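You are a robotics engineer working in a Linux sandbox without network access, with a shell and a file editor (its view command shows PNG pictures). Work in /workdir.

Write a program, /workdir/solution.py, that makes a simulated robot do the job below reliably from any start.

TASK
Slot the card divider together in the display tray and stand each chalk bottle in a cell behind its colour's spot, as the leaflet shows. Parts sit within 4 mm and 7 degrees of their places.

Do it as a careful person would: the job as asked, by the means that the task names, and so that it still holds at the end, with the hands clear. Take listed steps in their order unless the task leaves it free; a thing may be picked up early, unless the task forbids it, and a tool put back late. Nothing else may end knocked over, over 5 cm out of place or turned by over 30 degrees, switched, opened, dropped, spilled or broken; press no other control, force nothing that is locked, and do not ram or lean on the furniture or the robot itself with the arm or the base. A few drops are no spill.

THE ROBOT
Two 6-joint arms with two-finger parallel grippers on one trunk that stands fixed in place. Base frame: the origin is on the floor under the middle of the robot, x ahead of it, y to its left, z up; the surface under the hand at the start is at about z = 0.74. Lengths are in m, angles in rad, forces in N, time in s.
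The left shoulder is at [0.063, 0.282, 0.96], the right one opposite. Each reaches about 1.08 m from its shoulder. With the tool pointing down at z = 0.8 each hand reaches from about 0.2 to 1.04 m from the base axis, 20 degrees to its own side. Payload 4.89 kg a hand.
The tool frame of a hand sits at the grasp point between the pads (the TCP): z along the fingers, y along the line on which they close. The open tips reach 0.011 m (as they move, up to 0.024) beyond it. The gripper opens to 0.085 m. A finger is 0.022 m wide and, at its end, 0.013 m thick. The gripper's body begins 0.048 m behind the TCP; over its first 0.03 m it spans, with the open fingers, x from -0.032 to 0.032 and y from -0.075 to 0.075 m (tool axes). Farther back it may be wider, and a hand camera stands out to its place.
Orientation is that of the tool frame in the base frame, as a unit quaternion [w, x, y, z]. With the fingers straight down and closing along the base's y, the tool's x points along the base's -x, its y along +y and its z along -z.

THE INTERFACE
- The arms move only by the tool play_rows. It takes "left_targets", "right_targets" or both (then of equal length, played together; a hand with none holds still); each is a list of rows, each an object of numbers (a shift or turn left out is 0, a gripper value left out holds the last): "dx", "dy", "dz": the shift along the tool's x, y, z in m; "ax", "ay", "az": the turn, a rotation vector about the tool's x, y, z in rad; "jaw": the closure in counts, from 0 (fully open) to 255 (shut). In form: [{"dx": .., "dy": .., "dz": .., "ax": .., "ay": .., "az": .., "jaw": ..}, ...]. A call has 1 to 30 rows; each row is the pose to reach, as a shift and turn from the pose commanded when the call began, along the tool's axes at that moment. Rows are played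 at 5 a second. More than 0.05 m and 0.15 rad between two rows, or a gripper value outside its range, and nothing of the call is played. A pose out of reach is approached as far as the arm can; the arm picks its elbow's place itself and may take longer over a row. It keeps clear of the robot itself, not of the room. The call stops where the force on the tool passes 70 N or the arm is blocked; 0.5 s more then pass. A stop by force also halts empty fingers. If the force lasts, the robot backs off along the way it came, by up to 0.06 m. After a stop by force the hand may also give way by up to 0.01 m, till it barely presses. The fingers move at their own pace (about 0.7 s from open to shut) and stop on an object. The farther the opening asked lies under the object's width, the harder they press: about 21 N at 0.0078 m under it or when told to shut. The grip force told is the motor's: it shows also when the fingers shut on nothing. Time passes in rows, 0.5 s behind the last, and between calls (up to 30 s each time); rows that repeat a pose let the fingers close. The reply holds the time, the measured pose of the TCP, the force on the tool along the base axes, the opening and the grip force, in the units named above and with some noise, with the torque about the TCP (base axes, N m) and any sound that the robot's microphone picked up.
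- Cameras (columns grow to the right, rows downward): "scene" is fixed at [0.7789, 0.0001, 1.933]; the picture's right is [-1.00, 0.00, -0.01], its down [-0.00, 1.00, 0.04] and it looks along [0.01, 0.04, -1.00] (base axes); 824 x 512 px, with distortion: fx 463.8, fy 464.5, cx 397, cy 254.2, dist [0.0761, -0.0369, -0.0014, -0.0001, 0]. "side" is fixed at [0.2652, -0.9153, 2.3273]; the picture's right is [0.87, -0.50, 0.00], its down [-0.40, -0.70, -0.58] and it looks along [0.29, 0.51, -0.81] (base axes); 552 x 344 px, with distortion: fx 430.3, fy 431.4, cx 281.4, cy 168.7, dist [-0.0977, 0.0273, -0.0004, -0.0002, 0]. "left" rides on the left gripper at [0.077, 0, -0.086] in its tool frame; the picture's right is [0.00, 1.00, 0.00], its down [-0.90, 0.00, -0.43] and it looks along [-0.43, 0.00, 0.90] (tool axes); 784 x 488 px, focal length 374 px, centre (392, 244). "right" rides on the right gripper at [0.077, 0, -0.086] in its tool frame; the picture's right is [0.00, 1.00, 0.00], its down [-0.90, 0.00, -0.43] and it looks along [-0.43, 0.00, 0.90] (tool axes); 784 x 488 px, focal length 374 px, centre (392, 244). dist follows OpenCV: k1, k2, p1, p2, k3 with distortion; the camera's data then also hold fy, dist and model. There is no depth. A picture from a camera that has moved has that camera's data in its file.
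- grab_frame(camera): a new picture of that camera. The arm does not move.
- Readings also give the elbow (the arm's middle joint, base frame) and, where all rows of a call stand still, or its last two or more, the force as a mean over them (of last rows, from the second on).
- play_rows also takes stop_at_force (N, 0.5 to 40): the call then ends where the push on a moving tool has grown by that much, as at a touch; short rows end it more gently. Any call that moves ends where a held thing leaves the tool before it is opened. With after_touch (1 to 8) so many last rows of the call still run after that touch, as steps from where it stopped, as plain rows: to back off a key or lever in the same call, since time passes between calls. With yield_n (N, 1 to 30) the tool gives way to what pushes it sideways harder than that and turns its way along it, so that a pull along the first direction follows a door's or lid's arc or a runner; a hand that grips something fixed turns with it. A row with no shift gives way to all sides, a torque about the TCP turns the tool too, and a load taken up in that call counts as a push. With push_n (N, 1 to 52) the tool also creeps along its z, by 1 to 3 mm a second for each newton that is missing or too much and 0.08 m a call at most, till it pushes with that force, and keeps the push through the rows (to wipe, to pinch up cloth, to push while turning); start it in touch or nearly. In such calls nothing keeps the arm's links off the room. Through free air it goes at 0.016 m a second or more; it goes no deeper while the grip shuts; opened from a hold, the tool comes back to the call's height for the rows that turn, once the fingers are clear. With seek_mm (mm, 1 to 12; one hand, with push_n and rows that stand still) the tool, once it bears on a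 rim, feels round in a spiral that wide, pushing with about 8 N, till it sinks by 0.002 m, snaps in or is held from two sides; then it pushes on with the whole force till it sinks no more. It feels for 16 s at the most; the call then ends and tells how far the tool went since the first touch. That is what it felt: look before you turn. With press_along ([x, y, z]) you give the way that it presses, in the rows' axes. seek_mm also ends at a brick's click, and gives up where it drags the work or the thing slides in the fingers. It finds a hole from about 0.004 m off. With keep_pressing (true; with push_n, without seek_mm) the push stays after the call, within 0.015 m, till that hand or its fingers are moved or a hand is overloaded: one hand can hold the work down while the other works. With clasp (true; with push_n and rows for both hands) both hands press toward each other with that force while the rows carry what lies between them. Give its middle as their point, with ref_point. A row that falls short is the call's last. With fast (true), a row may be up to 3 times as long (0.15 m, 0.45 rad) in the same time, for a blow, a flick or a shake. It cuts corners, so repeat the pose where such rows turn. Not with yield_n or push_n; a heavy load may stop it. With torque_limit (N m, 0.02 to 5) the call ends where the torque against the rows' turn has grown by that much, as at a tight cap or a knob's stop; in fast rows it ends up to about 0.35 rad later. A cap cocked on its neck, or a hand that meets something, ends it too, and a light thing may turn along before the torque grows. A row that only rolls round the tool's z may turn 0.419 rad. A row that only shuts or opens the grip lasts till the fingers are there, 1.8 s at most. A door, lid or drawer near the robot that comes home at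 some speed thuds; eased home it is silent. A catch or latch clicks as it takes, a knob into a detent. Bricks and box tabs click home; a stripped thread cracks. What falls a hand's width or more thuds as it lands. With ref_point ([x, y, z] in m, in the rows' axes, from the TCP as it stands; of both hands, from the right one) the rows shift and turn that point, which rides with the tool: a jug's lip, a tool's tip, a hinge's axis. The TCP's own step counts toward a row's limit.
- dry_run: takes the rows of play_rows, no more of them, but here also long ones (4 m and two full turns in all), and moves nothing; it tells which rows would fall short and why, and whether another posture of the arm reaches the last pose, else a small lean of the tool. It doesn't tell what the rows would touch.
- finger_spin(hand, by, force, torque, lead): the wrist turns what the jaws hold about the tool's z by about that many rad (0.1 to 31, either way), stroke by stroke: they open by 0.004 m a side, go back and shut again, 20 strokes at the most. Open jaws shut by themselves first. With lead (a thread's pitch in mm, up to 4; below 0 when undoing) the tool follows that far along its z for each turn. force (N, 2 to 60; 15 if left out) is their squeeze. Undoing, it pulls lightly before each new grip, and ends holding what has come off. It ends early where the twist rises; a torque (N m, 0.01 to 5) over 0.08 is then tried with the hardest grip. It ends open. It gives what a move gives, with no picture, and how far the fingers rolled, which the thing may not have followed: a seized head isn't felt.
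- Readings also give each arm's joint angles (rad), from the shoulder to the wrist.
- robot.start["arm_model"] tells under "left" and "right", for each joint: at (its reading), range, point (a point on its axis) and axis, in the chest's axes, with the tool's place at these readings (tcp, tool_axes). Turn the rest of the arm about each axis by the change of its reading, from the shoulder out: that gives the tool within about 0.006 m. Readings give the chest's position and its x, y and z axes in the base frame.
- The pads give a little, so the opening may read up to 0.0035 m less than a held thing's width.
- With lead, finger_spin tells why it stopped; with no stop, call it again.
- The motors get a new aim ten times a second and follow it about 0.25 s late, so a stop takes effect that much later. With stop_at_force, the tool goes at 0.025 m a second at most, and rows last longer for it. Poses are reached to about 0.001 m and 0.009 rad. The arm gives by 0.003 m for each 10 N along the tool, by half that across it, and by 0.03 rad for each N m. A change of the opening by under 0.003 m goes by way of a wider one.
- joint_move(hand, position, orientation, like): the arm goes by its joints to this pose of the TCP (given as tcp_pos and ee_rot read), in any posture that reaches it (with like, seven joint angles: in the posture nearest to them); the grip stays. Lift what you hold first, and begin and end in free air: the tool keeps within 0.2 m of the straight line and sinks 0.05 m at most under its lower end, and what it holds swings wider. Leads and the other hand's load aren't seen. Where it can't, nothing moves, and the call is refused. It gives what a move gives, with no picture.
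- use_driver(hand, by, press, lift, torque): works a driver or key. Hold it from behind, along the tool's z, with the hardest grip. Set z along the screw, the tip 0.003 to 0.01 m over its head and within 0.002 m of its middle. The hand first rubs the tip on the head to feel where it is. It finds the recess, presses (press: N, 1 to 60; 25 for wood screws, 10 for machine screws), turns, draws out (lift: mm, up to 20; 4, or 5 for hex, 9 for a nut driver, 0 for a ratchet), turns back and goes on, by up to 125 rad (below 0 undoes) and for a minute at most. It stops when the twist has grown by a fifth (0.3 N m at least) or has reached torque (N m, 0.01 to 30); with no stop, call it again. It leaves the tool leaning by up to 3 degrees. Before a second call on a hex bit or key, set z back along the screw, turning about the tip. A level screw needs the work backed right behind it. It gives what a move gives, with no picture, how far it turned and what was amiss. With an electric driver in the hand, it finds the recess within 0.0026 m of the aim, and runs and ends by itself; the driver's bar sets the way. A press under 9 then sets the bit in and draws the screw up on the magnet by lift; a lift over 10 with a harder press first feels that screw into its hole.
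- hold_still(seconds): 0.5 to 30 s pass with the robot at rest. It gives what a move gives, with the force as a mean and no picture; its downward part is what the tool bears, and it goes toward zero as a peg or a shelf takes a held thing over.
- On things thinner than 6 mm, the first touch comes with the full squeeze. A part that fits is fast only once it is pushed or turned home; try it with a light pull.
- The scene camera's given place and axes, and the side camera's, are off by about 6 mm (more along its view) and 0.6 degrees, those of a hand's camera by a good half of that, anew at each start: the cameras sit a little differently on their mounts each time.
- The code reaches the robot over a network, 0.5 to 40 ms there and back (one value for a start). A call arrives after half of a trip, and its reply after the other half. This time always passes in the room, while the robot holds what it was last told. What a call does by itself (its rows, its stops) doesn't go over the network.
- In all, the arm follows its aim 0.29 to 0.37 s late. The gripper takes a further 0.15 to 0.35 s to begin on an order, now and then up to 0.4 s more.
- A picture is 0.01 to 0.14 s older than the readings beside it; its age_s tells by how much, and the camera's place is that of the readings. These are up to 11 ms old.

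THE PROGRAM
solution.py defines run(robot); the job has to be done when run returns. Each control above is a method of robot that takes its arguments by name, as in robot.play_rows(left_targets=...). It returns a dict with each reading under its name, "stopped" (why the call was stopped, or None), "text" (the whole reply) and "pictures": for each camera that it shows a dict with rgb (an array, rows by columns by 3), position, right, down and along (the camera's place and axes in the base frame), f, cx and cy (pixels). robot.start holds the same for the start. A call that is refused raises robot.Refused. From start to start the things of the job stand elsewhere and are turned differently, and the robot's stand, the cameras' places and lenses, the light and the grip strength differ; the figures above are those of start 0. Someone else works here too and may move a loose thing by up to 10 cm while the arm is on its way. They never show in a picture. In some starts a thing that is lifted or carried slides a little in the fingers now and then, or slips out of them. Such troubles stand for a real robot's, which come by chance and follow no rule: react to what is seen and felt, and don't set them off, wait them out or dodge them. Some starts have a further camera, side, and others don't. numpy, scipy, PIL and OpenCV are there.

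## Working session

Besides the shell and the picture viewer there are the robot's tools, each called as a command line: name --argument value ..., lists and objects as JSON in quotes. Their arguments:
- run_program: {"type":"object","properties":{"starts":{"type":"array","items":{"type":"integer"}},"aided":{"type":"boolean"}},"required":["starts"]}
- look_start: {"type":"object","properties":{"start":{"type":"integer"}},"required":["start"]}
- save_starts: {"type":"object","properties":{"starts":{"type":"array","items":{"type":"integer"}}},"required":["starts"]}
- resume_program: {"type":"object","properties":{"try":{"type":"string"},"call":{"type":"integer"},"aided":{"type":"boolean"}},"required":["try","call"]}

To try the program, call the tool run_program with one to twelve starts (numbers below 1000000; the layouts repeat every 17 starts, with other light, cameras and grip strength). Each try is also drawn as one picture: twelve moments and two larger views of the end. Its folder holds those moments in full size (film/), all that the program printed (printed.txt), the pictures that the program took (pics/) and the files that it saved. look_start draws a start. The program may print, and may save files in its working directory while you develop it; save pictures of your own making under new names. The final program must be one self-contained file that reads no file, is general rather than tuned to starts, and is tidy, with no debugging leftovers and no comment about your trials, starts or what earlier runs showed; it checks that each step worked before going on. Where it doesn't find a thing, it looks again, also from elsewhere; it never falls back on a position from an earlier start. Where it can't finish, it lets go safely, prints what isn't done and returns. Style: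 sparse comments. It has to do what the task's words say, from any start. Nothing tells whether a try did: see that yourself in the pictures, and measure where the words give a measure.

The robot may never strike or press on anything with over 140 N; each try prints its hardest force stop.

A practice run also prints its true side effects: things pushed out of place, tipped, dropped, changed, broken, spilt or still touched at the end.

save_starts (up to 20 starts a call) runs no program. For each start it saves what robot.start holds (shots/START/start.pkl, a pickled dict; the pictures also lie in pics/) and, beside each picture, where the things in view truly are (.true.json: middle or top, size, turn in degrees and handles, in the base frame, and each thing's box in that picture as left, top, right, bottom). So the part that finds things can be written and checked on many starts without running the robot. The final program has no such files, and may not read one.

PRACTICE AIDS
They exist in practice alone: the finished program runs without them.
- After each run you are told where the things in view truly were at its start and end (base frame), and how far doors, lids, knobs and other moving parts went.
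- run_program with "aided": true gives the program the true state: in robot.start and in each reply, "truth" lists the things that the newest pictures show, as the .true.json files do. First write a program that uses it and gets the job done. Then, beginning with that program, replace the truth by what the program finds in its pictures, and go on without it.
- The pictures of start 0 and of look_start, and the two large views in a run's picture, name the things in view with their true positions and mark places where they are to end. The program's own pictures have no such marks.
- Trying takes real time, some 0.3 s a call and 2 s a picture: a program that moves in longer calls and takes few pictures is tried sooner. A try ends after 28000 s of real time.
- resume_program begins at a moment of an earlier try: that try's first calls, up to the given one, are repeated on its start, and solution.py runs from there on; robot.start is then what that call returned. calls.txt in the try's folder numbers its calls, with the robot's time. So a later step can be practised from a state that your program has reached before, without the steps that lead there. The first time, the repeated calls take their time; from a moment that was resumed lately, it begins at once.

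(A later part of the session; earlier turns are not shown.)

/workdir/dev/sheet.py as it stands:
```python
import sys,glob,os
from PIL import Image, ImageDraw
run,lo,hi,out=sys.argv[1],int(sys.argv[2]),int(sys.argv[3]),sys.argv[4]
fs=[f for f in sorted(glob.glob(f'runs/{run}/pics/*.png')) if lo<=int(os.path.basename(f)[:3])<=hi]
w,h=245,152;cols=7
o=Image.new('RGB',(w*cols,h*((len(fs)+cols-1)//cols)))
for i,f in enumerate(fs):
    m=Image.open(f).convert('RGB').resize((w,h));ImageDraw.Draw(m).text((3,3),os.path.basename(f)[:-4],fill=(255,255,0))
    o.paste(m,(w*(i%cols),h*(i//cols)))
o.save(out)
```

View /workdir/dev/s102.png

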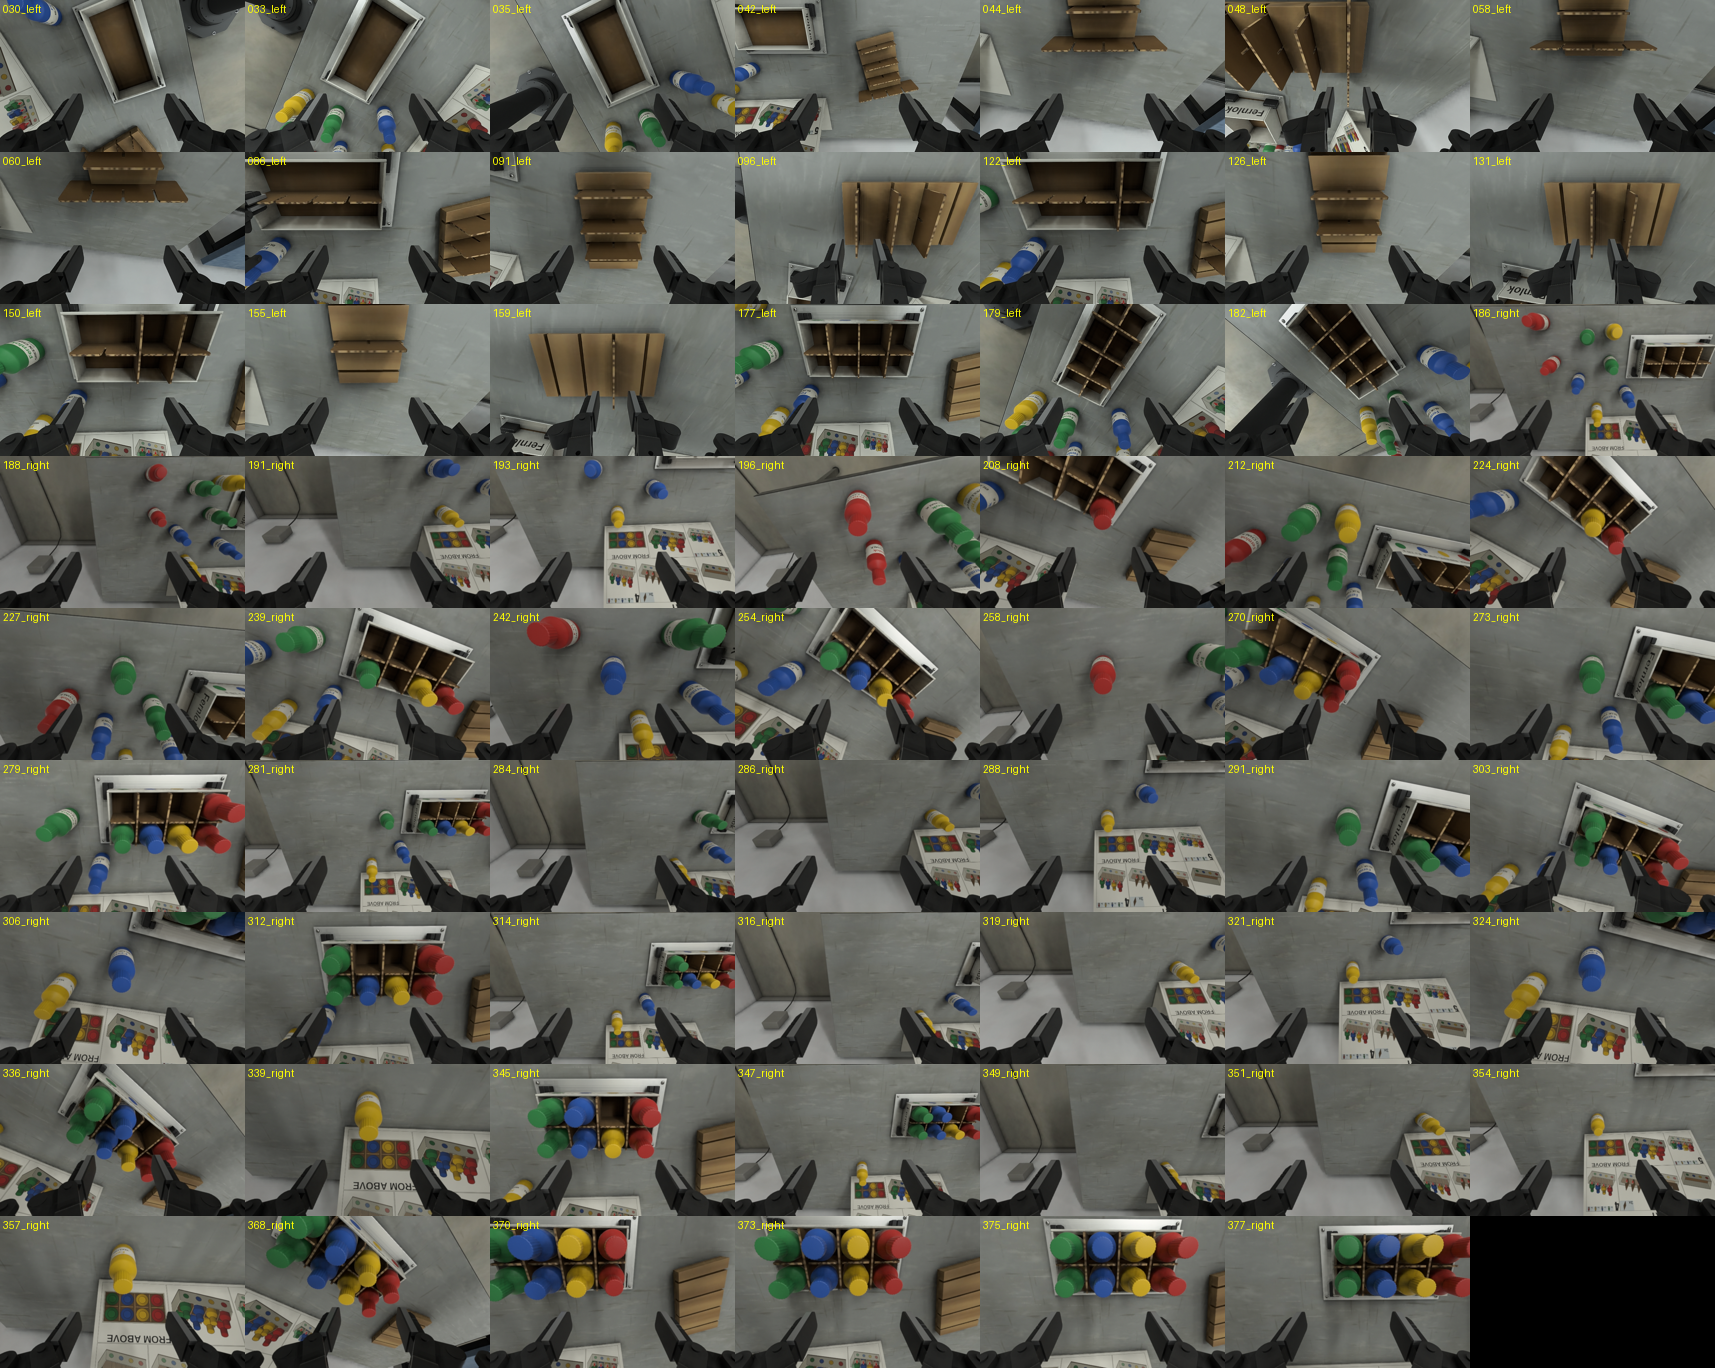

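View /workdir/dev/s108.png

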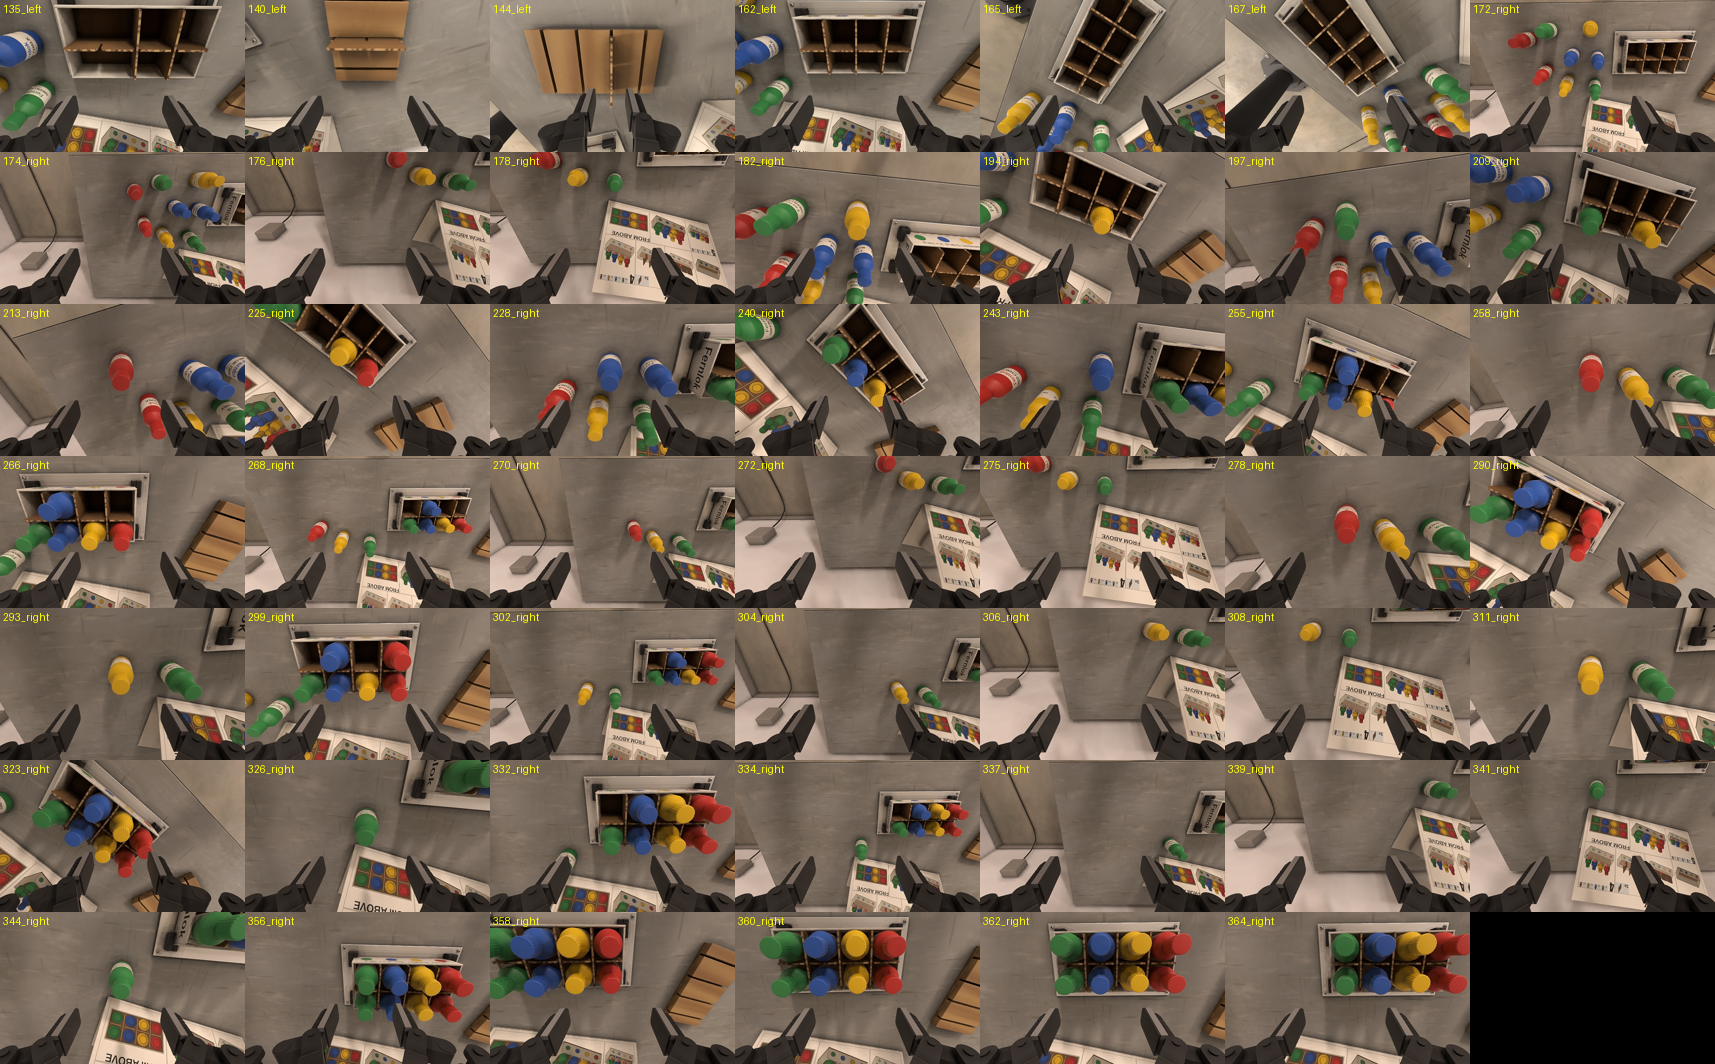

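View /workdir/dev/s109.png

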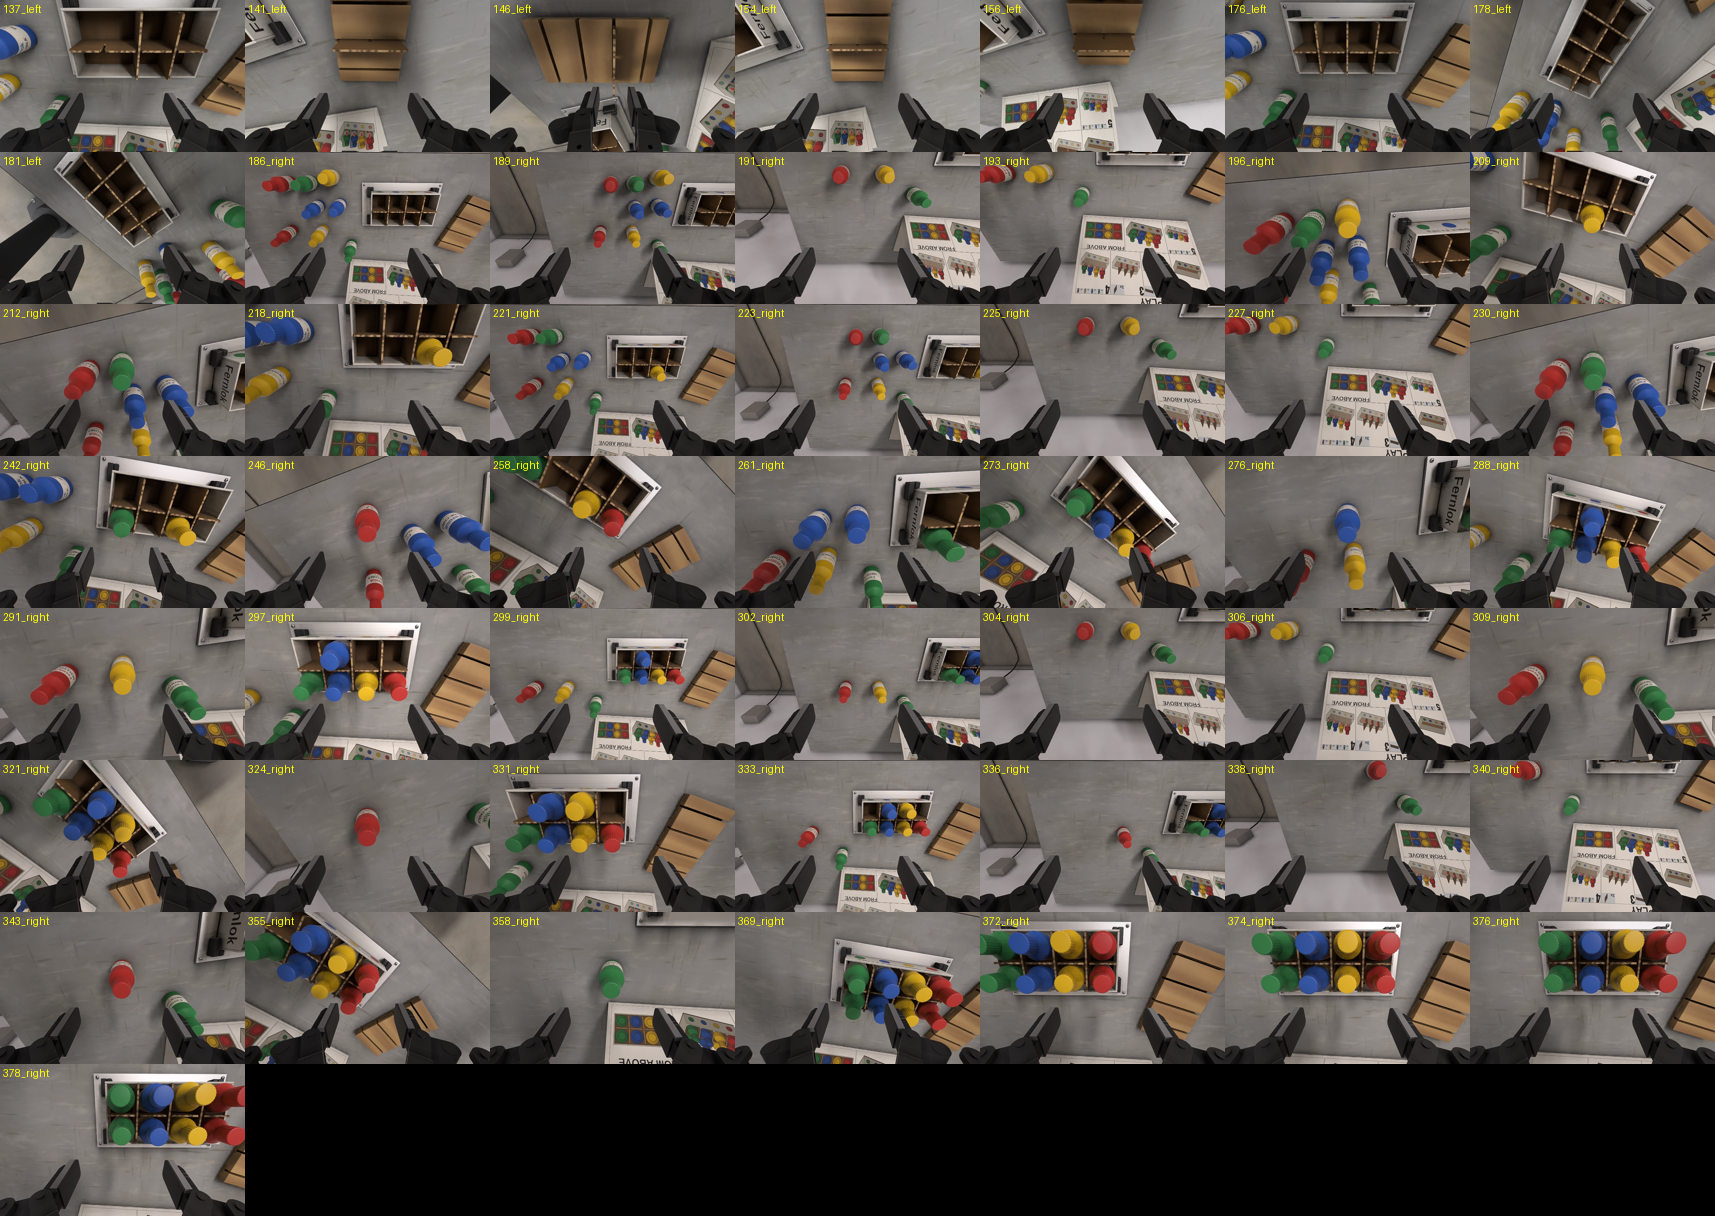

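run_program --starts '[112,113,114,115,116,117,118,119,120,121,122,123]'

```text
start 112: the program ran to its end; ended at 593 s after 269 calls; force stops 0; side effects: none; picture: runs/033_start112/film.png
truly, at the start (base frame, m): long divider strip middle [0.89, 0.293, 0.783], turned -91.0 degrees; short divider strip middle [0.725, 0.295, 0.783], turned -91.0 degrees; short divider strip middle [0.78, 0.295, 0.783], turned -91.0 degrees; short divider strip middle [0.835, 0.294, 0.783], turned -91.0 degrees; red chalk bottle middle [0.891, -0.355, 0.795], turned 132.0 degrees; red chalk bottle middle [0.724, -0.396, 0.795], turned -17.0 degrees; yellow chalk bottle middle [0.697, -0.172, 0.795], turned -94.0 degrees; yellow chalk bottle middle [0.936, -0.266, 0.795], turned -61.0 degrees; blue chalk bottle middle [0.811, -0.144, 0.795], turned 59.0 degrees; blue chalk bottle middle [0.79, -0.295, 0.795], turned 126.0 degrees; green chalk bottle middle [0.924, -0.168, 0.795], turned -22.0 degrees; green chalk bottle middle [0.678, -0.274, 0.795], turned -59.0 degrees; grooved block middle [0.808, 0.294, 0.752], turned -91.0 degrees; display tray middle [0.79, 0.05, 0.775], turned -90.0 degrees
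truly, at the end (base frame, m): long divider strip middle [0.788, 0.051, 0.785], turned -90.0 degrees; short divider strip middle [0.788, 0.104, 0.785], turned 0.0 degrees; short divider strip middle [0.789, 0.051, 0.785], turned 0.0 degrees; short divider strip middle [0.788, -0.003, 0.785], turned 0.0 degrees; red chalk bottle middle [0.762, 0.131, 0.805], turned 166.0 degrees; red chalk bottle middle [0.816, 0.13, 0.805], turned 35.0 degrees; yellow chalk bottle middle [0.816, 0.077, 0.805], turned -79.0 degrees; yellow chalk bottle middle [0.763, 0.077, 0.805], turned -21.0 degrees; blue chalk bottle middle [0.762, 0.023, 0.805], turned 71.0 degrees; blue chalk bottle middle [0.816, 0.023, 0.805], turned 178.0 degrees; green chalk bottle middle [0.762, -0.03, 0.805], turned 20.0 degrees; green chalk bottle middle [0.816, -0.03, 0.805], turned -42.0 degrees; grooved block middle [0.807, 0.294, 0.752], turned -91.0 degrees
The divider is built and all bottles stand in their cells.

start 113: the program ran to its end; ended at 585 s after 271 calls; force stops 0; side effects: none; picture: runs/033_start113/film.png
truly, at the start (base frame, m): long divider strip middle [0.959, 0.239, 0.783], turned -65.0 degrees; short divider strip middle [0.809, 0.17, 0.783], turned -65.0 degrees; short divider strip middle [0.859, 0.193, 0.783], turned -65.0 degrees; short divider strip middle [0.909, 0.216, 0.783], turned -65.0 degrees; red chalk bottle middle [0.878, -0.489, 0.795], turned 140.0 degrees; red chalk bottle middle [0.79, -0.539, 0.795], turned 6.0 degrees; yellow chalk bottle middle [0.676, -0.281, 0.795], turned -118.0 degrees; yellow chalk bottle middle [0.868, -0.411, 0.795], turned 75.0 degrees; blue chalk bottle middle [0.766, -0.315, 0.795], turned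 32.0 degrees; blue chalk bottle middle [0.786, -0.443, 0.795], turned 106.0 degrees; green chalk bottle middle [0.948, -0.328, 0.795], turned -166.0 degrees; green chalk bottle middle [0.704, -0.409, 0.795], turned -37.0 degrees; grooved block middle [0.884, 0.205, 0.752], turned -65.0 degrees
truly, at the end (base frame, m): long divider strip middle [0.79, -0.1, 0.785], turned -90.0 degrees; short divider strip middle [0.791, -0.047, 0.785], turned 0.0 degrees; short divider strip middle [0.79, -0.1, 0.785], turned 0.0 degrees; short divider strip middle [0.79, -0.153, 0.785], turned 0.0 degrees; red chalk bottle middle [0.763, -0.021, 0.805], turned -171.0 degrees; red chalk bottle middle [0.816, -0.02, 0.805], turned 60.0 degrees; yellow chalk bottle middle [0.815, -0.074, 0.805], turned -103.0 degrees; yellow chalk bottle middle [0.763, -0.073, 0.805], turned 85.0 degrees; blue chalk bottle middle [0.816, -0.127, 0.805], turned 76.0 degrees; blue chalk bottle middle [0.763, -0.128, 0.805], turned 130.0 degrees; green chalk bottle middle [0.763, -0.179, 0.805], turned 145.0 degrees; green chalk bottle middle [0.816, -0.18, 0.805], turned -18.0 degrees
The divider is built and all bottles stand in their cells.

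start 114: the program ran to its end; ended at 629 s after 297 calls; force stops 0; side effects: none; picture: runs/033_start114/film.png
truly, at the start (base frame, m): long divider strip middle [0.97, 0.273, 0.783], turned -56.0 degrees; short divider strip middle [0.833, 0.182, 0.783], turned -56.0 degrees; short divider strip middle [0.878, 0.212, 0.783], turned -56.0 degrees; short divider strip middle [0.924, 0.243, 0.783], turned -56.0 degrees; red chalk bottle middle [0.856, -0.47, 0.795], turned 142.0 degrees; red chalk bottle middle [0.775, -0.458, 0.795], turned 14.0 degrees; yellow chalk bottle middle [0.679, -0.226, 0.795], turned -107.0 degrees; yellow chalk bottle middle [0.918, -0.35, 0.795], turned -140.0 degrees; blue chalk bottle middle [0.769, -0.267, 0.795], turned 36.0 degrees; blue chalk bottle middle [0.828, -0.361, 0.795], turned 59.0 degrees; green chalk bottle middle [0.957, -0.272, 0.795], turned 158.0 degrees; green chalk bottle middle [0.706, -0.393, 0.795], turned 79.0 degrees; grooved block middle [0.901, 0.227, 0.752], turned -56.0 degrees; display tray middle [0.79, -0.05, 0.775], turned -90.0 degrees
truly, at the end (base frame, m): long divider strip middle [0.791, -0.051, 0.785], turned -90.0 degrees; short divider strip middle [0.79, 0.003, 0.785], turned 0.0 degrees; short divider strip middle [0.791, -0.05, 0.785], turned 0.0 degrees; short divider strip middle [0.791, -0.103, 0.785], turned 2.0 degrees; red chalk bottle middle [0.763, 0.028, 0.805], turned 178.0 degrees; red chalk bottle middle [0.817, 0.028, 0.805], turned 79.0 degrees; yellow chalk bottle middle [0.817, -0.023, 0.805], turned -94.0 degrees; yellow chalk bottle middle [0.763, -0.024, 0.805], turned -86.0 degrees; blue chalk bottle middle [0.818, -0.076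, 0.805], turned 34.0 degrees; blue chalk bottle middle [0.763, -0.079, 0.805], turned 81.0 degrees; green chalk bottle middle [0.764, -0.13, 0.805], turned -160.0 degrees; green chalk bottle middle [0.817, -0.132, 0.805], turned 100.0 degrees
The divider is built and all bottles stand in their cells.

start 115: the program ran to its end; ended at 192 s after 79 calls; force stops 0; side effects: none; picture: runs/033_start115/film.png
truly, at the start (base frame, m): long divider strip middle [0.853, 0.284, 0.783], turned -91.0 degrees; short divider strip middle [0.688, 0.287, 0.783], turned -91.0 degrees; short divider strip middle [0.743, 0.286, 0.783], turned -91.0 degrees; short divider strip middle [0.798, 0.285, 0.783], turned -91.0 degrees; red chalk bottle middle [0.829, -0.468, 0.795], turned 155.0 degrees; red chalk bottle middle [0.65, -0.475, 0.795], turned 14.0 degrees; yellow chalk bottle middle [0.641, -0.237, 0.795], turned -82.0 degrees; yellow chalk bottle middle [0.893, -0.29, 0.795], turned -135.0 degrees; blue chalk bottle middle [0.733, -0.265, 0.795], turned 54.0 degrees; blue chalk bottle middle [0.757, -0.385, 0.795], turned 82.0 degrees; green chalk bottle middle [0.881, -0.193, 0.795], turned 12.0 degrees; green chalk bottle middle [0.638, -0.313, 0.795], turned -101.0 degrees; display tray middle [0.74, -0.05, 0.775], turned -90.0 degrees; grooved block middle [0.771, 0.286, 0.752], turned -91.0 degrees
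truly, at the end (base frame, m): long divider strip middle [0.853, 0.284, 0.783], turned -91.0 degrees; short divider strip middle [0.688, 0.287, 0.783], turned -91.0 degrees; short divider strip middle [0.743, 0.286, 0.783], turned -91.0 degrees; short divider strip middle [0.798, 0.285, 0.783], turned -91.0 degrees; red chalk bottle middle [0.829, -0.468, 0.795], turned 155.0 degrees; red chalk bottle middle [0.65, -0.475, 0.795], turned 14.0 degrees; yellow chalk bottle middle [0.641, -0.237, 0.795], turned -82.0 degrees; yellow chalk bottle middle [0.893, -0.29, 0.795], turned -135.0 degrees; blue chalk bottle middle [0.733, -0.265, 0.795], turned 54.0 degrees; blue chalk bottle middle [0.757, -0.385, 0.795], turned 82.0 degrees; green chalk bottle middle [0.881, -0.193, 0.795], turned 12.0 degrees; green chalk bottle middle [0.638, -0.313, 0.795], turned -101.0 degrees; grooved block middle [0.771, 0.286, 0.752], turned -91.0 degrees
Not finished: no strip could be taken from the block. Still to place: 4 of the 4 strips and 8 of the 8 bottles.

start 116: the program ran to its end; ended at 605 s after 283 calls; force stops 0; side effects: none; picture: runs/033_start116/film.png
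truly, at the start (base frame, m): long divider strip middle [0.807, 0.272, 0.783], turned -84.0 degrees; short divider strip middle [0.643, 0.254, 0.783], turned -84.0 degrees; short divider strip middle [0.698, 0.26, 0.783], turned -84.0 degrees; short divider strip middle [0.752, 0.266, 0.783], turned -84.0 degrees; red chalk bottle middle [0.78, -0.472, 0.795], turned 179.0 degrees; red chalk bottle middle [0.646, -0.457, 0.795], turned 16.0 degrees; yellow chalk bottle middle [0.615, -0.25, 0.795], turned -92.0 degrees; yellow chalk bottle middle [0.939, -0.317, 0.795], turned -147.0 degrees; blue chalk bottle middle [0.753, -0.256, 0.795], turned 63.0 degrees; blue chalk bottle middle [0.839, -0.394, 0.795], turned 65.0 degrees; green chalk bottle middle [0.735, -0.342, 0.795], turned 175.0 degrees; green chalk bottle middle [0.654, -0.346, 0.795], turned -30.0 degrees; grooved block middle [0.725, 0.263, 0.752], turned -84.0 degrees; display tray middle [0.74, -0.05, 0.775], turned -90.0 degrees
truly, at the end (base frame, m): long divider strip middle [0.739, -0.051, 0.785], turned -90.0 degrees; short divider strip middle [0.739, 0.002, 0.785], turned 0.0 degrees; short divider strip middle [0.739, -0.05, 0.785], turned 0.0 degrees; short divider strip middle [0.739, -0.104, 0.785], turned 0.0 degrees; red chalk bottle middle [0.713, 0.029, 0.805], turned -141.0 degrees; red chalk bottle middle [0.765, 0.03, 0.805], turned 41.0 degrees; yellow chalk bottle middle [0.766, -0.025, 0.805], turned -76.0 degrees; yellow chalk bottle middle [0.712, -0.023, 0.805], turned -94.0 degrees; blue chalk bottle middle [0.766, -0.078, 0.805], turned 106.0 degrees; blue chalk bottle middle [0.712, -0.076, 0.805], turned 120.0 degrees; green chalk bottle middle [0.714, -0.129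, 0.805], turned -167.0 degrees; green chalk bottle middle [0.765, -0.131, 0.805], turned -12.0 degrees; grooved block middle [0.724, 0.263, 0.752], turned -84.0 degrees
The divider is built and all bottles stand in their cells.

start 117: the program ran to its end; ended at 636 s after 287 calls; force stops 0; side effects: none; picture: runs/033_start117/film.png
truly, at the start (base frame, m): long divider strip middle [0.789, 0.154, 0.783], turned -119.0 degrees; short divider strip middle [0.645, 0.236, 0.783], turned -119.0 degrees; short divider strip middle [0.693, 0.209, 0.783], turned -119.0 degrees; short divider strip middle [0.741, 0.181, 0.783], turned -119.0 degrees; red chalk bottle middle [0.788, -0.55, 0.795], turned 157.0 degrees; red chalk bottle middle [0.696, -0.542, 0.795], turned -30.0 degrees; yellow chalk bottle middle [0.622, -0.338, 0.795], turned -109.0 degrees; yellow chalk bottle middle [0.92, -0.477, 0.795], turned -105.0 degrees; blue chalk bottle middle [0.76, -0.357, 0.795], turned 58.0 degrees; blue chalk bottle middle [0.733, -0.464, 0.795], turned 101.0 degrees; green chalk bottle middle [0.836, -0.359, 0.795], turned -157.0 degrees; green chalk bottle middle [0.629, -0.439, 0.795], turned -27.0 degrees; grooved block middle [0.717, 0.195, 0.752], turned -119.0 degrees; display tray middle [0.74, -0.15, 0.775], turned -90.0 degrees
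truly, at the end (base frame, m): long divider strip middle [0.74, -0.15, 0.785], turned -90.0 degrees; short divider strip middle [0.74, -0.097, 0.785], turned 0.0 degrees; short divider strip middle [0.74, -0.15, 0.785], turned 0.0 degrees; short divider strip middle [0.74, -0.203, 0.785], turned -1.0 degrees; red chalk bottle middle [0.712, -0.07, 0.805], turned -174.0 degrees; red chalk bottle middle [0.766, -0.071, 0.805], turned 40.0 degrees; yellow chalk bottle middle [0.767, -0.123, 0.805], turned -91.0 degrees; yellow chalk bottle middle [0.713, -0.122, 0.805], turned -49.0 degrees; blue chalk bottle middle [0.714, -0.177, 0.805], turned 72.0 degrees; blue chalk bottle middle [0.766, -0.177, 0.805], turned 155.0 degrees; green chalk bottle middle [0.713, -0.229, 0.805], turned 168.0 degrees; green chalk bottle middle [0.766, -0.23, 0.805], turned -7.0 degrees; grooved block middle [0.717, 0.195, 0.752], turned -119.0 degrees; display tray middle [0.74, -0.149, 0.775], turned -90.0 degrees
The divider is built and all bottles stand in their cells.

start 118: the program ran to its end; ended at 611 s after 270 calls; force stops 0; side effects: none; picture: runs/033_start118/film.png
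truly, at the start (base frame, m): long divider strip middle [0.899, 0.194, 0.783], turned -68.0 degrees; short divider strip middle [0.746, 0.133, 0.783], turned -68.0 degrees; short divider strip middle [0.797, 0.153, 0.783], turned -68.0 degrees; short divider strip middle [0.848, 0.173, 0.783], turned -68.0 degrees; red chalk bottle middle [0.743, -0.529, 0.795], turned 159.0 degrees; red chalk bottle middle [0.661, -0.52, 0.795], turned 14.0 degrees; yellow chalk bottle middle [0.655, -0.333, 0.795], turned 27.0 degrees; yellow chalk bottle middle [0.878, -0.447, 0.795], turned -149.0 degrees; blue chalk bottle middle [0.743, -0.307, 0.795], turned 119.0 degrees; blue chalk bottle middle [0.733, -0.416, 0.795], turned 90.0 degrees; green chalk bottle middle [0.905, -0.302, 0.795], turned 167.0 degrees; green chalk bottle middle [0.636, -0.43, 0.795], turned -36.0 degrees; display tray middle [0.74, -0.1, 0.775], turned -90.0 degrees; grooved block middle [0.823, 0.163, 0.752], turned -68.0 degrees
truly, at the end (base frame, m): long divider strip middle [0.74, -0.1, 0.785], turned -90.0 degrees; short divider strip middle [0.74, -0.047, 0.785], turned 0.0 degrees; short divider strip middle [0.741, -0.101, 0.785], turned 0.0 degrees; short divider strip middle [0.74, -0.153, 0.785], turned 0.0 degrees; red chalk bottle middle [0.714, -0.02, 0.805], turned -159.0 degrees; red chalk bottle middle [0.767, -0.021, 0.805], turned 71.0 degrees; yellow chalk bottle middle [0.766, -0.074, 0.805], turned 48.0 degrees; yellow chalk bottle middle [0.716, -0.074, 0.805], turned -91.0 degrees; blue chalk bottle middle [0.714, -0.126, 0.805], turned 132.0 degrees; blue chalk bottle middle [0.767, -0.126, 0.805], turned 144.0 degrees; green chalk bottle middle [0.715, -0.18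, 0.805], turned 177.0 degrees; green chalk bottle middle [0.766, -0.179, 0.805], turned -13.0 degrees
The divider is built and all bottles stand in their cells.

start 119: the program ran to its end; ended at 590 s after 268 calls; force stops 0; side effects: none; picture: runs/033_start119/film.png
truly, at the start (base frame, m): long divider strip middle [0.95, 0.401, 0.783], turned -74.0 degrees; short divider strip middle [0.791, 0.357, 0.783], turned -74.0 degrees; short divider strip middle [0.844, 0.372, 0.783], turned -74.0 degrees; short divider strip middle [0.897, 0.387, 0.783], turned -74.0 degrees; red chalk bottle middle [0.751, -0.365, 0.795], turned 135.0 degrees; red chalk bottle middle [0.617, -0.384, 0.795], turned -5.0 degrees; yellow chalk bottle middle [0.646, -0.158, 0.795], turned -86.0 degrees; yellow chalk bottle middle [0.963, -0.206, 0.795], turned -125.0 degrees; blue chalk bottle middle [0.875, -0.09, 0.795], turned 41.0 degrees; blue chalk bottle middle [0.819, -0.276, 0.795], turned 127.0 degrees; green chalk bottle middle [0.751, -0.159, 0.795], turned -50.0 degrees; green chalk bottle middle [0.66, -0.237, 0.795], turned -16.0 degrees; grooved block middle [0.871, 0.379, 0.752], turned -74.0 degrees; display tray middle [0.74, 0.05, 0.775], turned -90.0 degrees
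truly, at the end (base frame, m): long divider strip middle [0.74, 0.05, 0.785], turned -90.0 degrees; short divider strip middle [0.741, 0.103, 0.785], turned 0.0 degrees; short divider strip middle [0.741, 0.049, 0.785], turned 0.0 degrees; short divider strip middle [0.74, -0.002, 0.785], turned 0.0 degrees; red chalk bottle middle [0.714, 0.128, 0.805], turned 173.0 degrees; red chalk bottle middle [0.768, 0.129, 0.805], turned 34.0 degrees; yellow chalk bottle middle [0.768, 0.075, 0.805], turned -58.0 degrees; yellow chalk bottle middle [0.714, 0.077, 0.805], turned -87.0 degrees; blue chalk bottle middle [0.713, 0.025, 0.805], turned 67.0 degrees; blue chalk bottle middle [0.767, 0.022, 0.805], turned 164.0 degrees; green chalk bottle middle [0.713, -0.03, 0.805], turned -39.0 degrees; green chalk bottle middle [0.766, -0.03, 0.805], turned -1.0 degrees; grooved block middle [0.871, 0.379, 0.752], turned -74.0 degrees
The divider is built and all bottles stand in their cells.

start 120: the program ran to its end; ended at 586 s after 271 calls; force stops 0; side effects: none; picture: runs/033_start120/film.png
truly, at the start (base frame, m): long divider strip middle [0.804, 0.282, 0.783], turned -70.0 degrees; short divider strip middle [0.649, 0.226, 0.783], turned -70.0 degrees; short divider strip middle [0.701, 0.245, 0.783], turned -70.0 degrees; short divider strip middle [0.753, 0.264, 0.783], turned -70.0 degrees; red chalk bottle middle [0.805, -0.486, 0.795], turned 174.0 degrees; red chalk bottle middle [0.64, -0.518, 0.795], turned -18.0 degrees; yellow chalk bottle middle [0.638, -0.305, 0.795], turned -62.0 degrees; yellow chalk bottle middle [0.948, -0.377, 0.795], turned -119.0 degrees; blue chalk bottle middle [0.719, -0.317, 0.795],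 turned 34.0 degrees; blue chalk bottle middle [0.858, -0.416, 0.795], turned 78.0 degrees; green chalk bottle middle [0.901, -0.252, 0.795], turned 160.0 degrees; green chalk bottle middle [0.737, -0.398, 0.795], turned -14.0 degrees; grooved block middle [0.727, 0.254, 0.752], turned -70.0 degrees; display tray middle [0.74, -0.1, 0.775], turned -90.0 degrees
truly, at the end (base frame, m): long divider strip middle [0.738, -0.1, 0.785], turned -90.0 degrees; short divider strip middle [0.738, -0.046, 0.785], turned 0.0 degrees; short divider strip middle [0.739, -0.1, 0.785], turned 0.0 degrees; short divider strip middle [0.738, -0.152, 0.785], turned 0.0 degrees; red chalk bottle middle [0.712, -0.019, 0.805], turned -149.0 degrees; red chalk bottle middle [0.765, -0.019, 0.805], turned 40.0 degrees; yellow chalk bottle middle [0.765, -0.073, 0.805], turned -45.0 degrees; yellow chalk bottle middle [0.713, -0.074, 0.805], turned -65.0 degrees; blue chalk bottle middle [0.765, -0.125, 0.805], turned 79.0 degrees; blue chalk bottle middle [0.712, -0.127, 0.805], turned 100.0 degrees; green chalk bottle middle [0.713, -0.179, 0.805], turned -163.0 degrees; green chalk bottle middle [0.764, -0.18, 0.805], turned 4.0 degrees; grooved block middle [0.726, 0.254, 0.752], turned -70.0 degrees
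The divider is built and all bottles stand in their cells.

start 121: the program ran to its end; ended at 639 s after 288 calls; force stops 0; side effects: none; picture: runs/033_start121/film.png
truly, at the start (base frame, m): long divider strip middle [0.942, 0.278, 0.783], turned -107.0 degrees; short divider strip middle [0.784, 0.326, 0.783], turned -107.0 degrees; short divider strip middle [0.837, 0.31, 0.783], turned -107.0 degrees; short divider strip middle [0.889, 0.294, 0.783], turned -107.0 degrees; red chalk bottle middle [0.794, -0.386, 0.795], turned 148.0 degrees; red chalk bottle middle [0.678, -0.389, 0.795], turned -8.0 degrees; yellow chalk bottle middle [0.71, -0.222, 0.795], turned -87.0 degrees; yellow chalk bottle middle [0.883, -0.358, 0.795], turned -95.0 degrees; blue chalk bottle middle [0.79, -0.229, 0.795], turned 46.0 degrees; blue chalk bottle middle [0.777, -0.309, 0.795], turned 93.0 degrees; green chalk bottle middle [0.922, -0.219, 0.795], turned -149.0 degrees; green chalk bottle middle [0.673, -0.304, 0.795], turned -15.0 degrees; grooved block middle [0.863, 0.302, 0.752], turned -107.0 degrees; display tray middle [0.79, 0.0, 0.775], turned -90.0 degrees
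truly, at the end (base frame, m): long divider strip middle [0.791, -0.001, 0.785], turned 90.0 degrees; short divider strip middle [0.79, 0.051, 0.785], turned 0.0 degrees; short divider strip middle [0.79, -0.001, 0.785], turned 0.0 degrees; short divider strip middle [0.791, -0.055, 0.785], turned 0.0 degrees; red chalk bottle middle [0.763, 0.079, 0.805], turned 177.0 degrees; red chalk bottle middle [0.818, 0.078, 0.805], turned 27.0 degrees; yellow chalk bottle middle [0.818, 0.024, 0.805], turned -41.0 degrees; yellow chalk bottle middle [0.764, 0.024, 0.805], turned -52.0 degrees; blue chalk bottle middle [0.765, -0.029, 0.805], turned 61.0 degrees; blue chalk bottle middle [0.817, -0.028, 0.805], turned 143.0 degrees; green chalk bottle middle [0.763, -0.079, 0.805], turned -107.0 degrees; green chalk bottle middle [0.816, -0.081, 0.805], turned 1.0 degrees; grooved block middle [0.863, 0.302, 0.752], turned -107.0 degrees
The divider is built and all bottles stand in their cells.

start 122: the program ran to its end; ended at 602 s after 270 calls; force stops 0; side effects: none; picture: runs/033_start122/film.png
truly, at the start (base frame, m): long divider strip middle [0.901, 0.226, 0.783], turned -98.0 degrees; short divider strip middle [0.738, 0.248, 0.783], turned -98.0 degrees; short divider strip middle [0.792, 0.24, 0.783], turned -98.0 degrees; short divider strip middle [0.847, 0.233, 0.783], turned -98.0 degrees; red chalk bottle middle [0.83, -0.496, 0.795], turned 123.0 degrees; red chalk bottle middle [0.725, -0.486, 0.795], turned 19.0 degrees; yellow chalk bottle middle [0.729, -0.328, 0.795], turned -81.0 degrees; yellow chalk bottle middle [0.962, -0.422, 0.795], turned -146.0 degrees; blue chalk bottle middle [0.912, -0.257, 0.795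], turned -177.0 degrees; blue chalk bottle middle [0.8, -0.368, 0.795], turned 95.0 degrees; green chalk bottle middle [0.892, -0.335, 0.795], turned -159.0 degrees; green chalk bottle middle [0.73, -0.401, 0.795], turned -25.0 degrees; grooved block middle [0.82, 0.237, 0.752], turned -98.0 degrees; display tray middle [0.79, -0.1, 0.775], turned -90.0 degrees
truly, at the end (base frame, m): long divider strip middle [0.79, -0.099, 0.785], turned -90.0 degrees; short divider strip middle [0.79, -0.046, 0.785], turned 0.0 degrees; short divider strip middle [0.789, -0.099, 0.785], turned 0.0 degrees; short divider strip middle [0.79, -0.152, 0.785], turned 0.0 degrees; red chalk bottle middle [0.762, -0.019, 0.805], turned 158.0 degrees; red chalk bottle middle [0.815, -0.019, 0.805], turned 55.0 degrees; yellow chalk bottle middle [0.816, -0.074, 0.805], turned -32.0 degrees; yellow chalk bottle middle [0.763, -0.072, 0.805], turned -91.0 degrees; blue chalk bottle middle [0.763, -0.126, 0.805], turned -136.0 degrees; blue chalk bottle middle [0.816, -0.127, 0.805], turned 143.0 degrees; green chalk bottle middle [0.763, -0.179, 0.805], turned -148.0 degrees; green chalk bottle middle [0.816, -0.179, 0.805], turned -8.0 degrees; grooved block middle [0.82, 0.237, 0.752], turned -98.0 degrees
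The divider is built and all bottles stand in their cells.

start 123: the program ran to its end; ended at 653 s after 294 calls; force stops 0; side effects: none; picture: runs/033_start123/film.png
truly, at the start (base frame, m): long divider strip middle [0.869, 0.179, 0.783], turned -104.0 degrees; short divider strip middle [0.709, 0.219, 0.783], turned -104.0 degrees; short divider strip middle [0.762, 0.205, 0.783], turned -104.0 degrees; short divider strip middle [0.816, 0.192, 0.783], turned -104.0 degrees; red chalk bottle middle [0.827, -0.586, 0.795], turned 133.0 degrees; red chalk bottle middle [0.719, -0.582, 0.795], turned 10.0 degrees; yellow chalk bottle middle [0.658, -0.359, 0.795], turned -52.0 degrees; yellow chalk bottle middle [0.868, -0.497, 0.795], turned -105.0 degrees; blue chalk bottle middle [0.735, -0.385, 0.795], turned 75.0 degrees; blue chalk bottle middle [0.777, -0.474, 0.795], turned 90.0 degrees; green chalk bottle middle [0.923, -0.313, 0.795], turned 93.0 degrees; green chalk bottle middle [0.638, -0.445, 0.795], turned -147.0 degrees; grooved block middle [0.789, 0.199, 0.752], turned -104.0 degrees; display tray middle [0.74, -0.15, 0.775], turned -90.0 degrees
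truly, at the end (base frame, m): long divider strip middle [0.74, -0.15, 0.785], turned -90.0 degrees; short divider strip middle [0.741, -0.096, 0.785], turned 0.0 degrees; short divider strip middle [0.74, -0.15, 0.785], turned 0.0 degrees; short divider strip middle [0.74, -0.203, 0.785], turned 0.0 degrees; red chalk bottle middle [0.713, -0.071, 0.805], turned 173.0 degrees; red chalk bottle middle [0.765, -0.069, 0.805], turned 36.0 degrees; yellow chalk bottle middle [0.767, -0.125, 0.805], turned -32.0 degrees; yellow chalk bottle middle [0.714, -0.124, 0.805], turned -46.0 degrees; blue chalk bottle middle [0.767, -0.177, 0.805], turned 122.0 degrees; blue chalk bottle middle [0.713, -0.176, 0.805], turned 115.0 degrees; green chalk bottle middle [0.714, -0.229, 0.805], turned 100.0 degrees; green chalk bottle middle [0.768, -0.231, 0.805], turned -126.0 degrees; grooved block middle [0.789, 0.199, 0.752], turned -104.0 degrees; display tray middle [0.741, -0.15, 0.775], turned -90.0 degrees
The divider is built and all bottles stand in their cells.
```

```bash
cd /workdir; python3 dev/sheet.py 033_start115 30 999 dev/s115.png; cat runs/033_start115/calls.txt | tail -45 | tr '\n' ';'; echo; cat src/d_strips.py; ls dev
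```

```text
35 88.1 s grab_frame;36 89.9 s play_rows;37 95.7 s play_rows;38 95.8 s grab_frame;39 99.4 s play_rows;40 99.4 s grab_frame;41 105.0 s play_rows;42 106.6 s play_rows;43 106.6 s grab_frame;44 108.5 s play_rows;45 114.3 s play_rows;46 114.3 s grab_frame;47 118.0 s play_rows;48 118.0 s grab_frame;49 123.7 s play_rows;50 125.3 s play_rows;51 125.3 s grab_frame;52 127.1 s play_rows;53 132.9 s play_rows;54 132.9 s grab_frame;55 136.6 s play_rows;56 136.6 s grab_frame;57 142.2 s play_rows;58 143.8 s play_rows;59 143.8 s grab_frame;60 145.9 s play_rows;61 151.8 s play_rows;62 151.8 s grab_frame;63 155.7 s play_rows;64 155.7 s grab_frame;65 161.3 s play_rows;66 163.0 s play_rows;67 163.0 s grab_frame;68 164.7 s play_rows;69 170.5 s play_rows;70 170.5 s grab_frame;71 174.2 s play_rows;72 174.2 s grab_frame;73 180.0 s play_rows;74 181.7 s play_rows;75 181.7 s grab_frame;76 183.6 s play_rows;77 185.5 s play_rows;78 191.2 s play_rows;79 192.5 s play_rows;


class Strip:
    """Its frame lies in the middle of the top edge, x along that edge and z up."""

    def __init__(self, length, top, axes):
        self.length, self.top, self.axes = length, top, axes
        self.middle = self.point(0, 0, -STRIP_HEIGHT / 2)
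        self.yaw, self.pitch = heading(axes[:, 0]), np.degrees(np.arcsin(np.clip(axes[2, 0], -1, 1)))
        self.upright = axes[2, 2] > 0.99

    def point(self, x, y=0.0, z=0.0):
        return self.top + self.axes @ [x, y, z]

    def moved(self, shift, degrees=(0, 0, 0)):
        return Strip(self.length, self.point(*shift), self.axes @ rot(np.radians(degrees)))

    def within(self, other, reach=(0.02, 0.008, 0.02)):
        """Whether it takes up about the same room as the other strip or a part of it."""
        half = np.array([other.length, CARD, STRIP_HEIGHT]) / 2
        return bool(np.all(np.abs((self.corners() - other.middle) @ other.axes) < half + reach))

    def corners(self):
        half = np.array([self.length, CARD, STRIP_HEIGHT]) / 2
        return self.middle + box(-half, half) @ self.axes.T

    def edges(self, view, usable=lambda points: True):
        half = self.length / 2
        points, tangents = line(self.point(0.004 - half), self.point(half - 0.004), round(self.length * 1000) - 7, 0)
        found = [Crest(view, points, tangents, points + CARD * self.axes[:, 1], "light", usable(points))]
        ahead, aside, _ = (view.place - self.top) @ self.axes
        for end in (-half, half):
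            face = np.sign(aside) * np.sign(half - ahead * np.sign(end)) * CARD / 2
            points, tangents = line(self.point(end, face, -0.004), self.point(end, face, -0.018), 12, 0)
            found.append(Edge(view, points, tangents, self.point(0, face, -0.01), "brown",
                              usable(points) & (abs(aside) > 0.03)))
        return found


def fit_strip(strip, views, spread, reaches, usable=lambda points: True):
    """The strip where the views show it, or None; spread is along, across, up, yaw and pitch."""
    def moved(x):
        return strip.moved(x[:3], (0, x[4], x[3]))

    x, _, agreeing = fit_edges(lambda at: [e for view in views for e in moved(at).edges(view, usable)],
                               np.zeros(5), spread, reaches)
    return moved(x) if agreeing > 0.5 else None


class Block:
    """The grooved block; its yaw points from the short strips to the long one."""

    def __init__(self, x, y, yaw):
        self.values = np.array([x, y, yaw], float)
        self.foot, self.yaw = np.array([x, y, TABLE]), yaw

    def corners(self):
        return self.foot + box(-BLOCK * [0.5, 0.5, 0], BLOCK * [0.5, 0.5, 1]) @ turn(self.yaw).T

    def strip(self, groove):
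        top = self.foot + GROOVES[groove] * flat(self.yaw) + (GROOVE_FLOOR + STRIP_HEIGHT) * UP
        return Strip(SHORT if groove else LONG, top, turn(self.yaw - 90))

    def match(self, view, patch, grooves, strays, shrink):
        strips = [self.strip(groove) for groove in grooves] + strays
        shape = view.render([self.corners()] + [strip.corners() for strip in strips], shrink)
        return overlap(shape & view.free[::shrink, ::shrink], patch[::shrink, ::shrink])


def find_block(view, grooves, strays, tray, known=None):
    """The block with strips in the given grooves, by its outline; strays are strips that lie elsewhere."""
    best, found = 0.8, None
    for patch, points in view.blobs("brown", 0.008, TABLE + BLOCK[2], bridge=5):
        middle = np.median(points, axis=0)
        if tray.covers(middle, 0.02):
            continue
        joined = [strip for strip in strays if patch[view.render([strip.corners()])].any()]

        def fit(start, shrink, steps, halvings):
            return climb(lambda x: Block(*x).match(view, patch, grooves, joined, shrink), start, steps, halvings)

        yaws = range(0, 360, 20) if known is None else known.yaw + np.arange(-60, 61, 20)
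        starts = [(*middle[:2], yaw) for yaw in yaws] + ([] if known is None else [known.values])
        rough = [fit(start, 4, [0.02, 0.02, 10], 1) for start in starts]
        for _, start in sorted(rough, key=lambda result: -result[0])[:3]:
            value, x = fit(start, 2, [0.006, 0.006, 3], 3)
            if value > best and view.sees(Block(*x).corners()).sum() >= 4:
                best, found = value, Block(*x)
    return found


aided2.py
b1.py
base0.py
base1.py
base2.py
drop3.py
drop4.py
drop_bottles.py
drop_strips.py
drop_strips2.py
exp_d.py
exp_w.py
lib.py
mounts.pkl
r32_a.png
r32_b.png
s1.py
s102.png
s108.png
s109.png
s115.png
s2.py
s3.py
s4.py
s5.py
sheet.py
strays.pkl
sub.py
t1.py
t10.py
t2.py
t3.py
t3b.py
t4.py
t4b.py
t4c.py
t4d.py
t4e.py
t5.py
t6.py
t7.py
t8.py
t9.py
util.py
wrap.py
```

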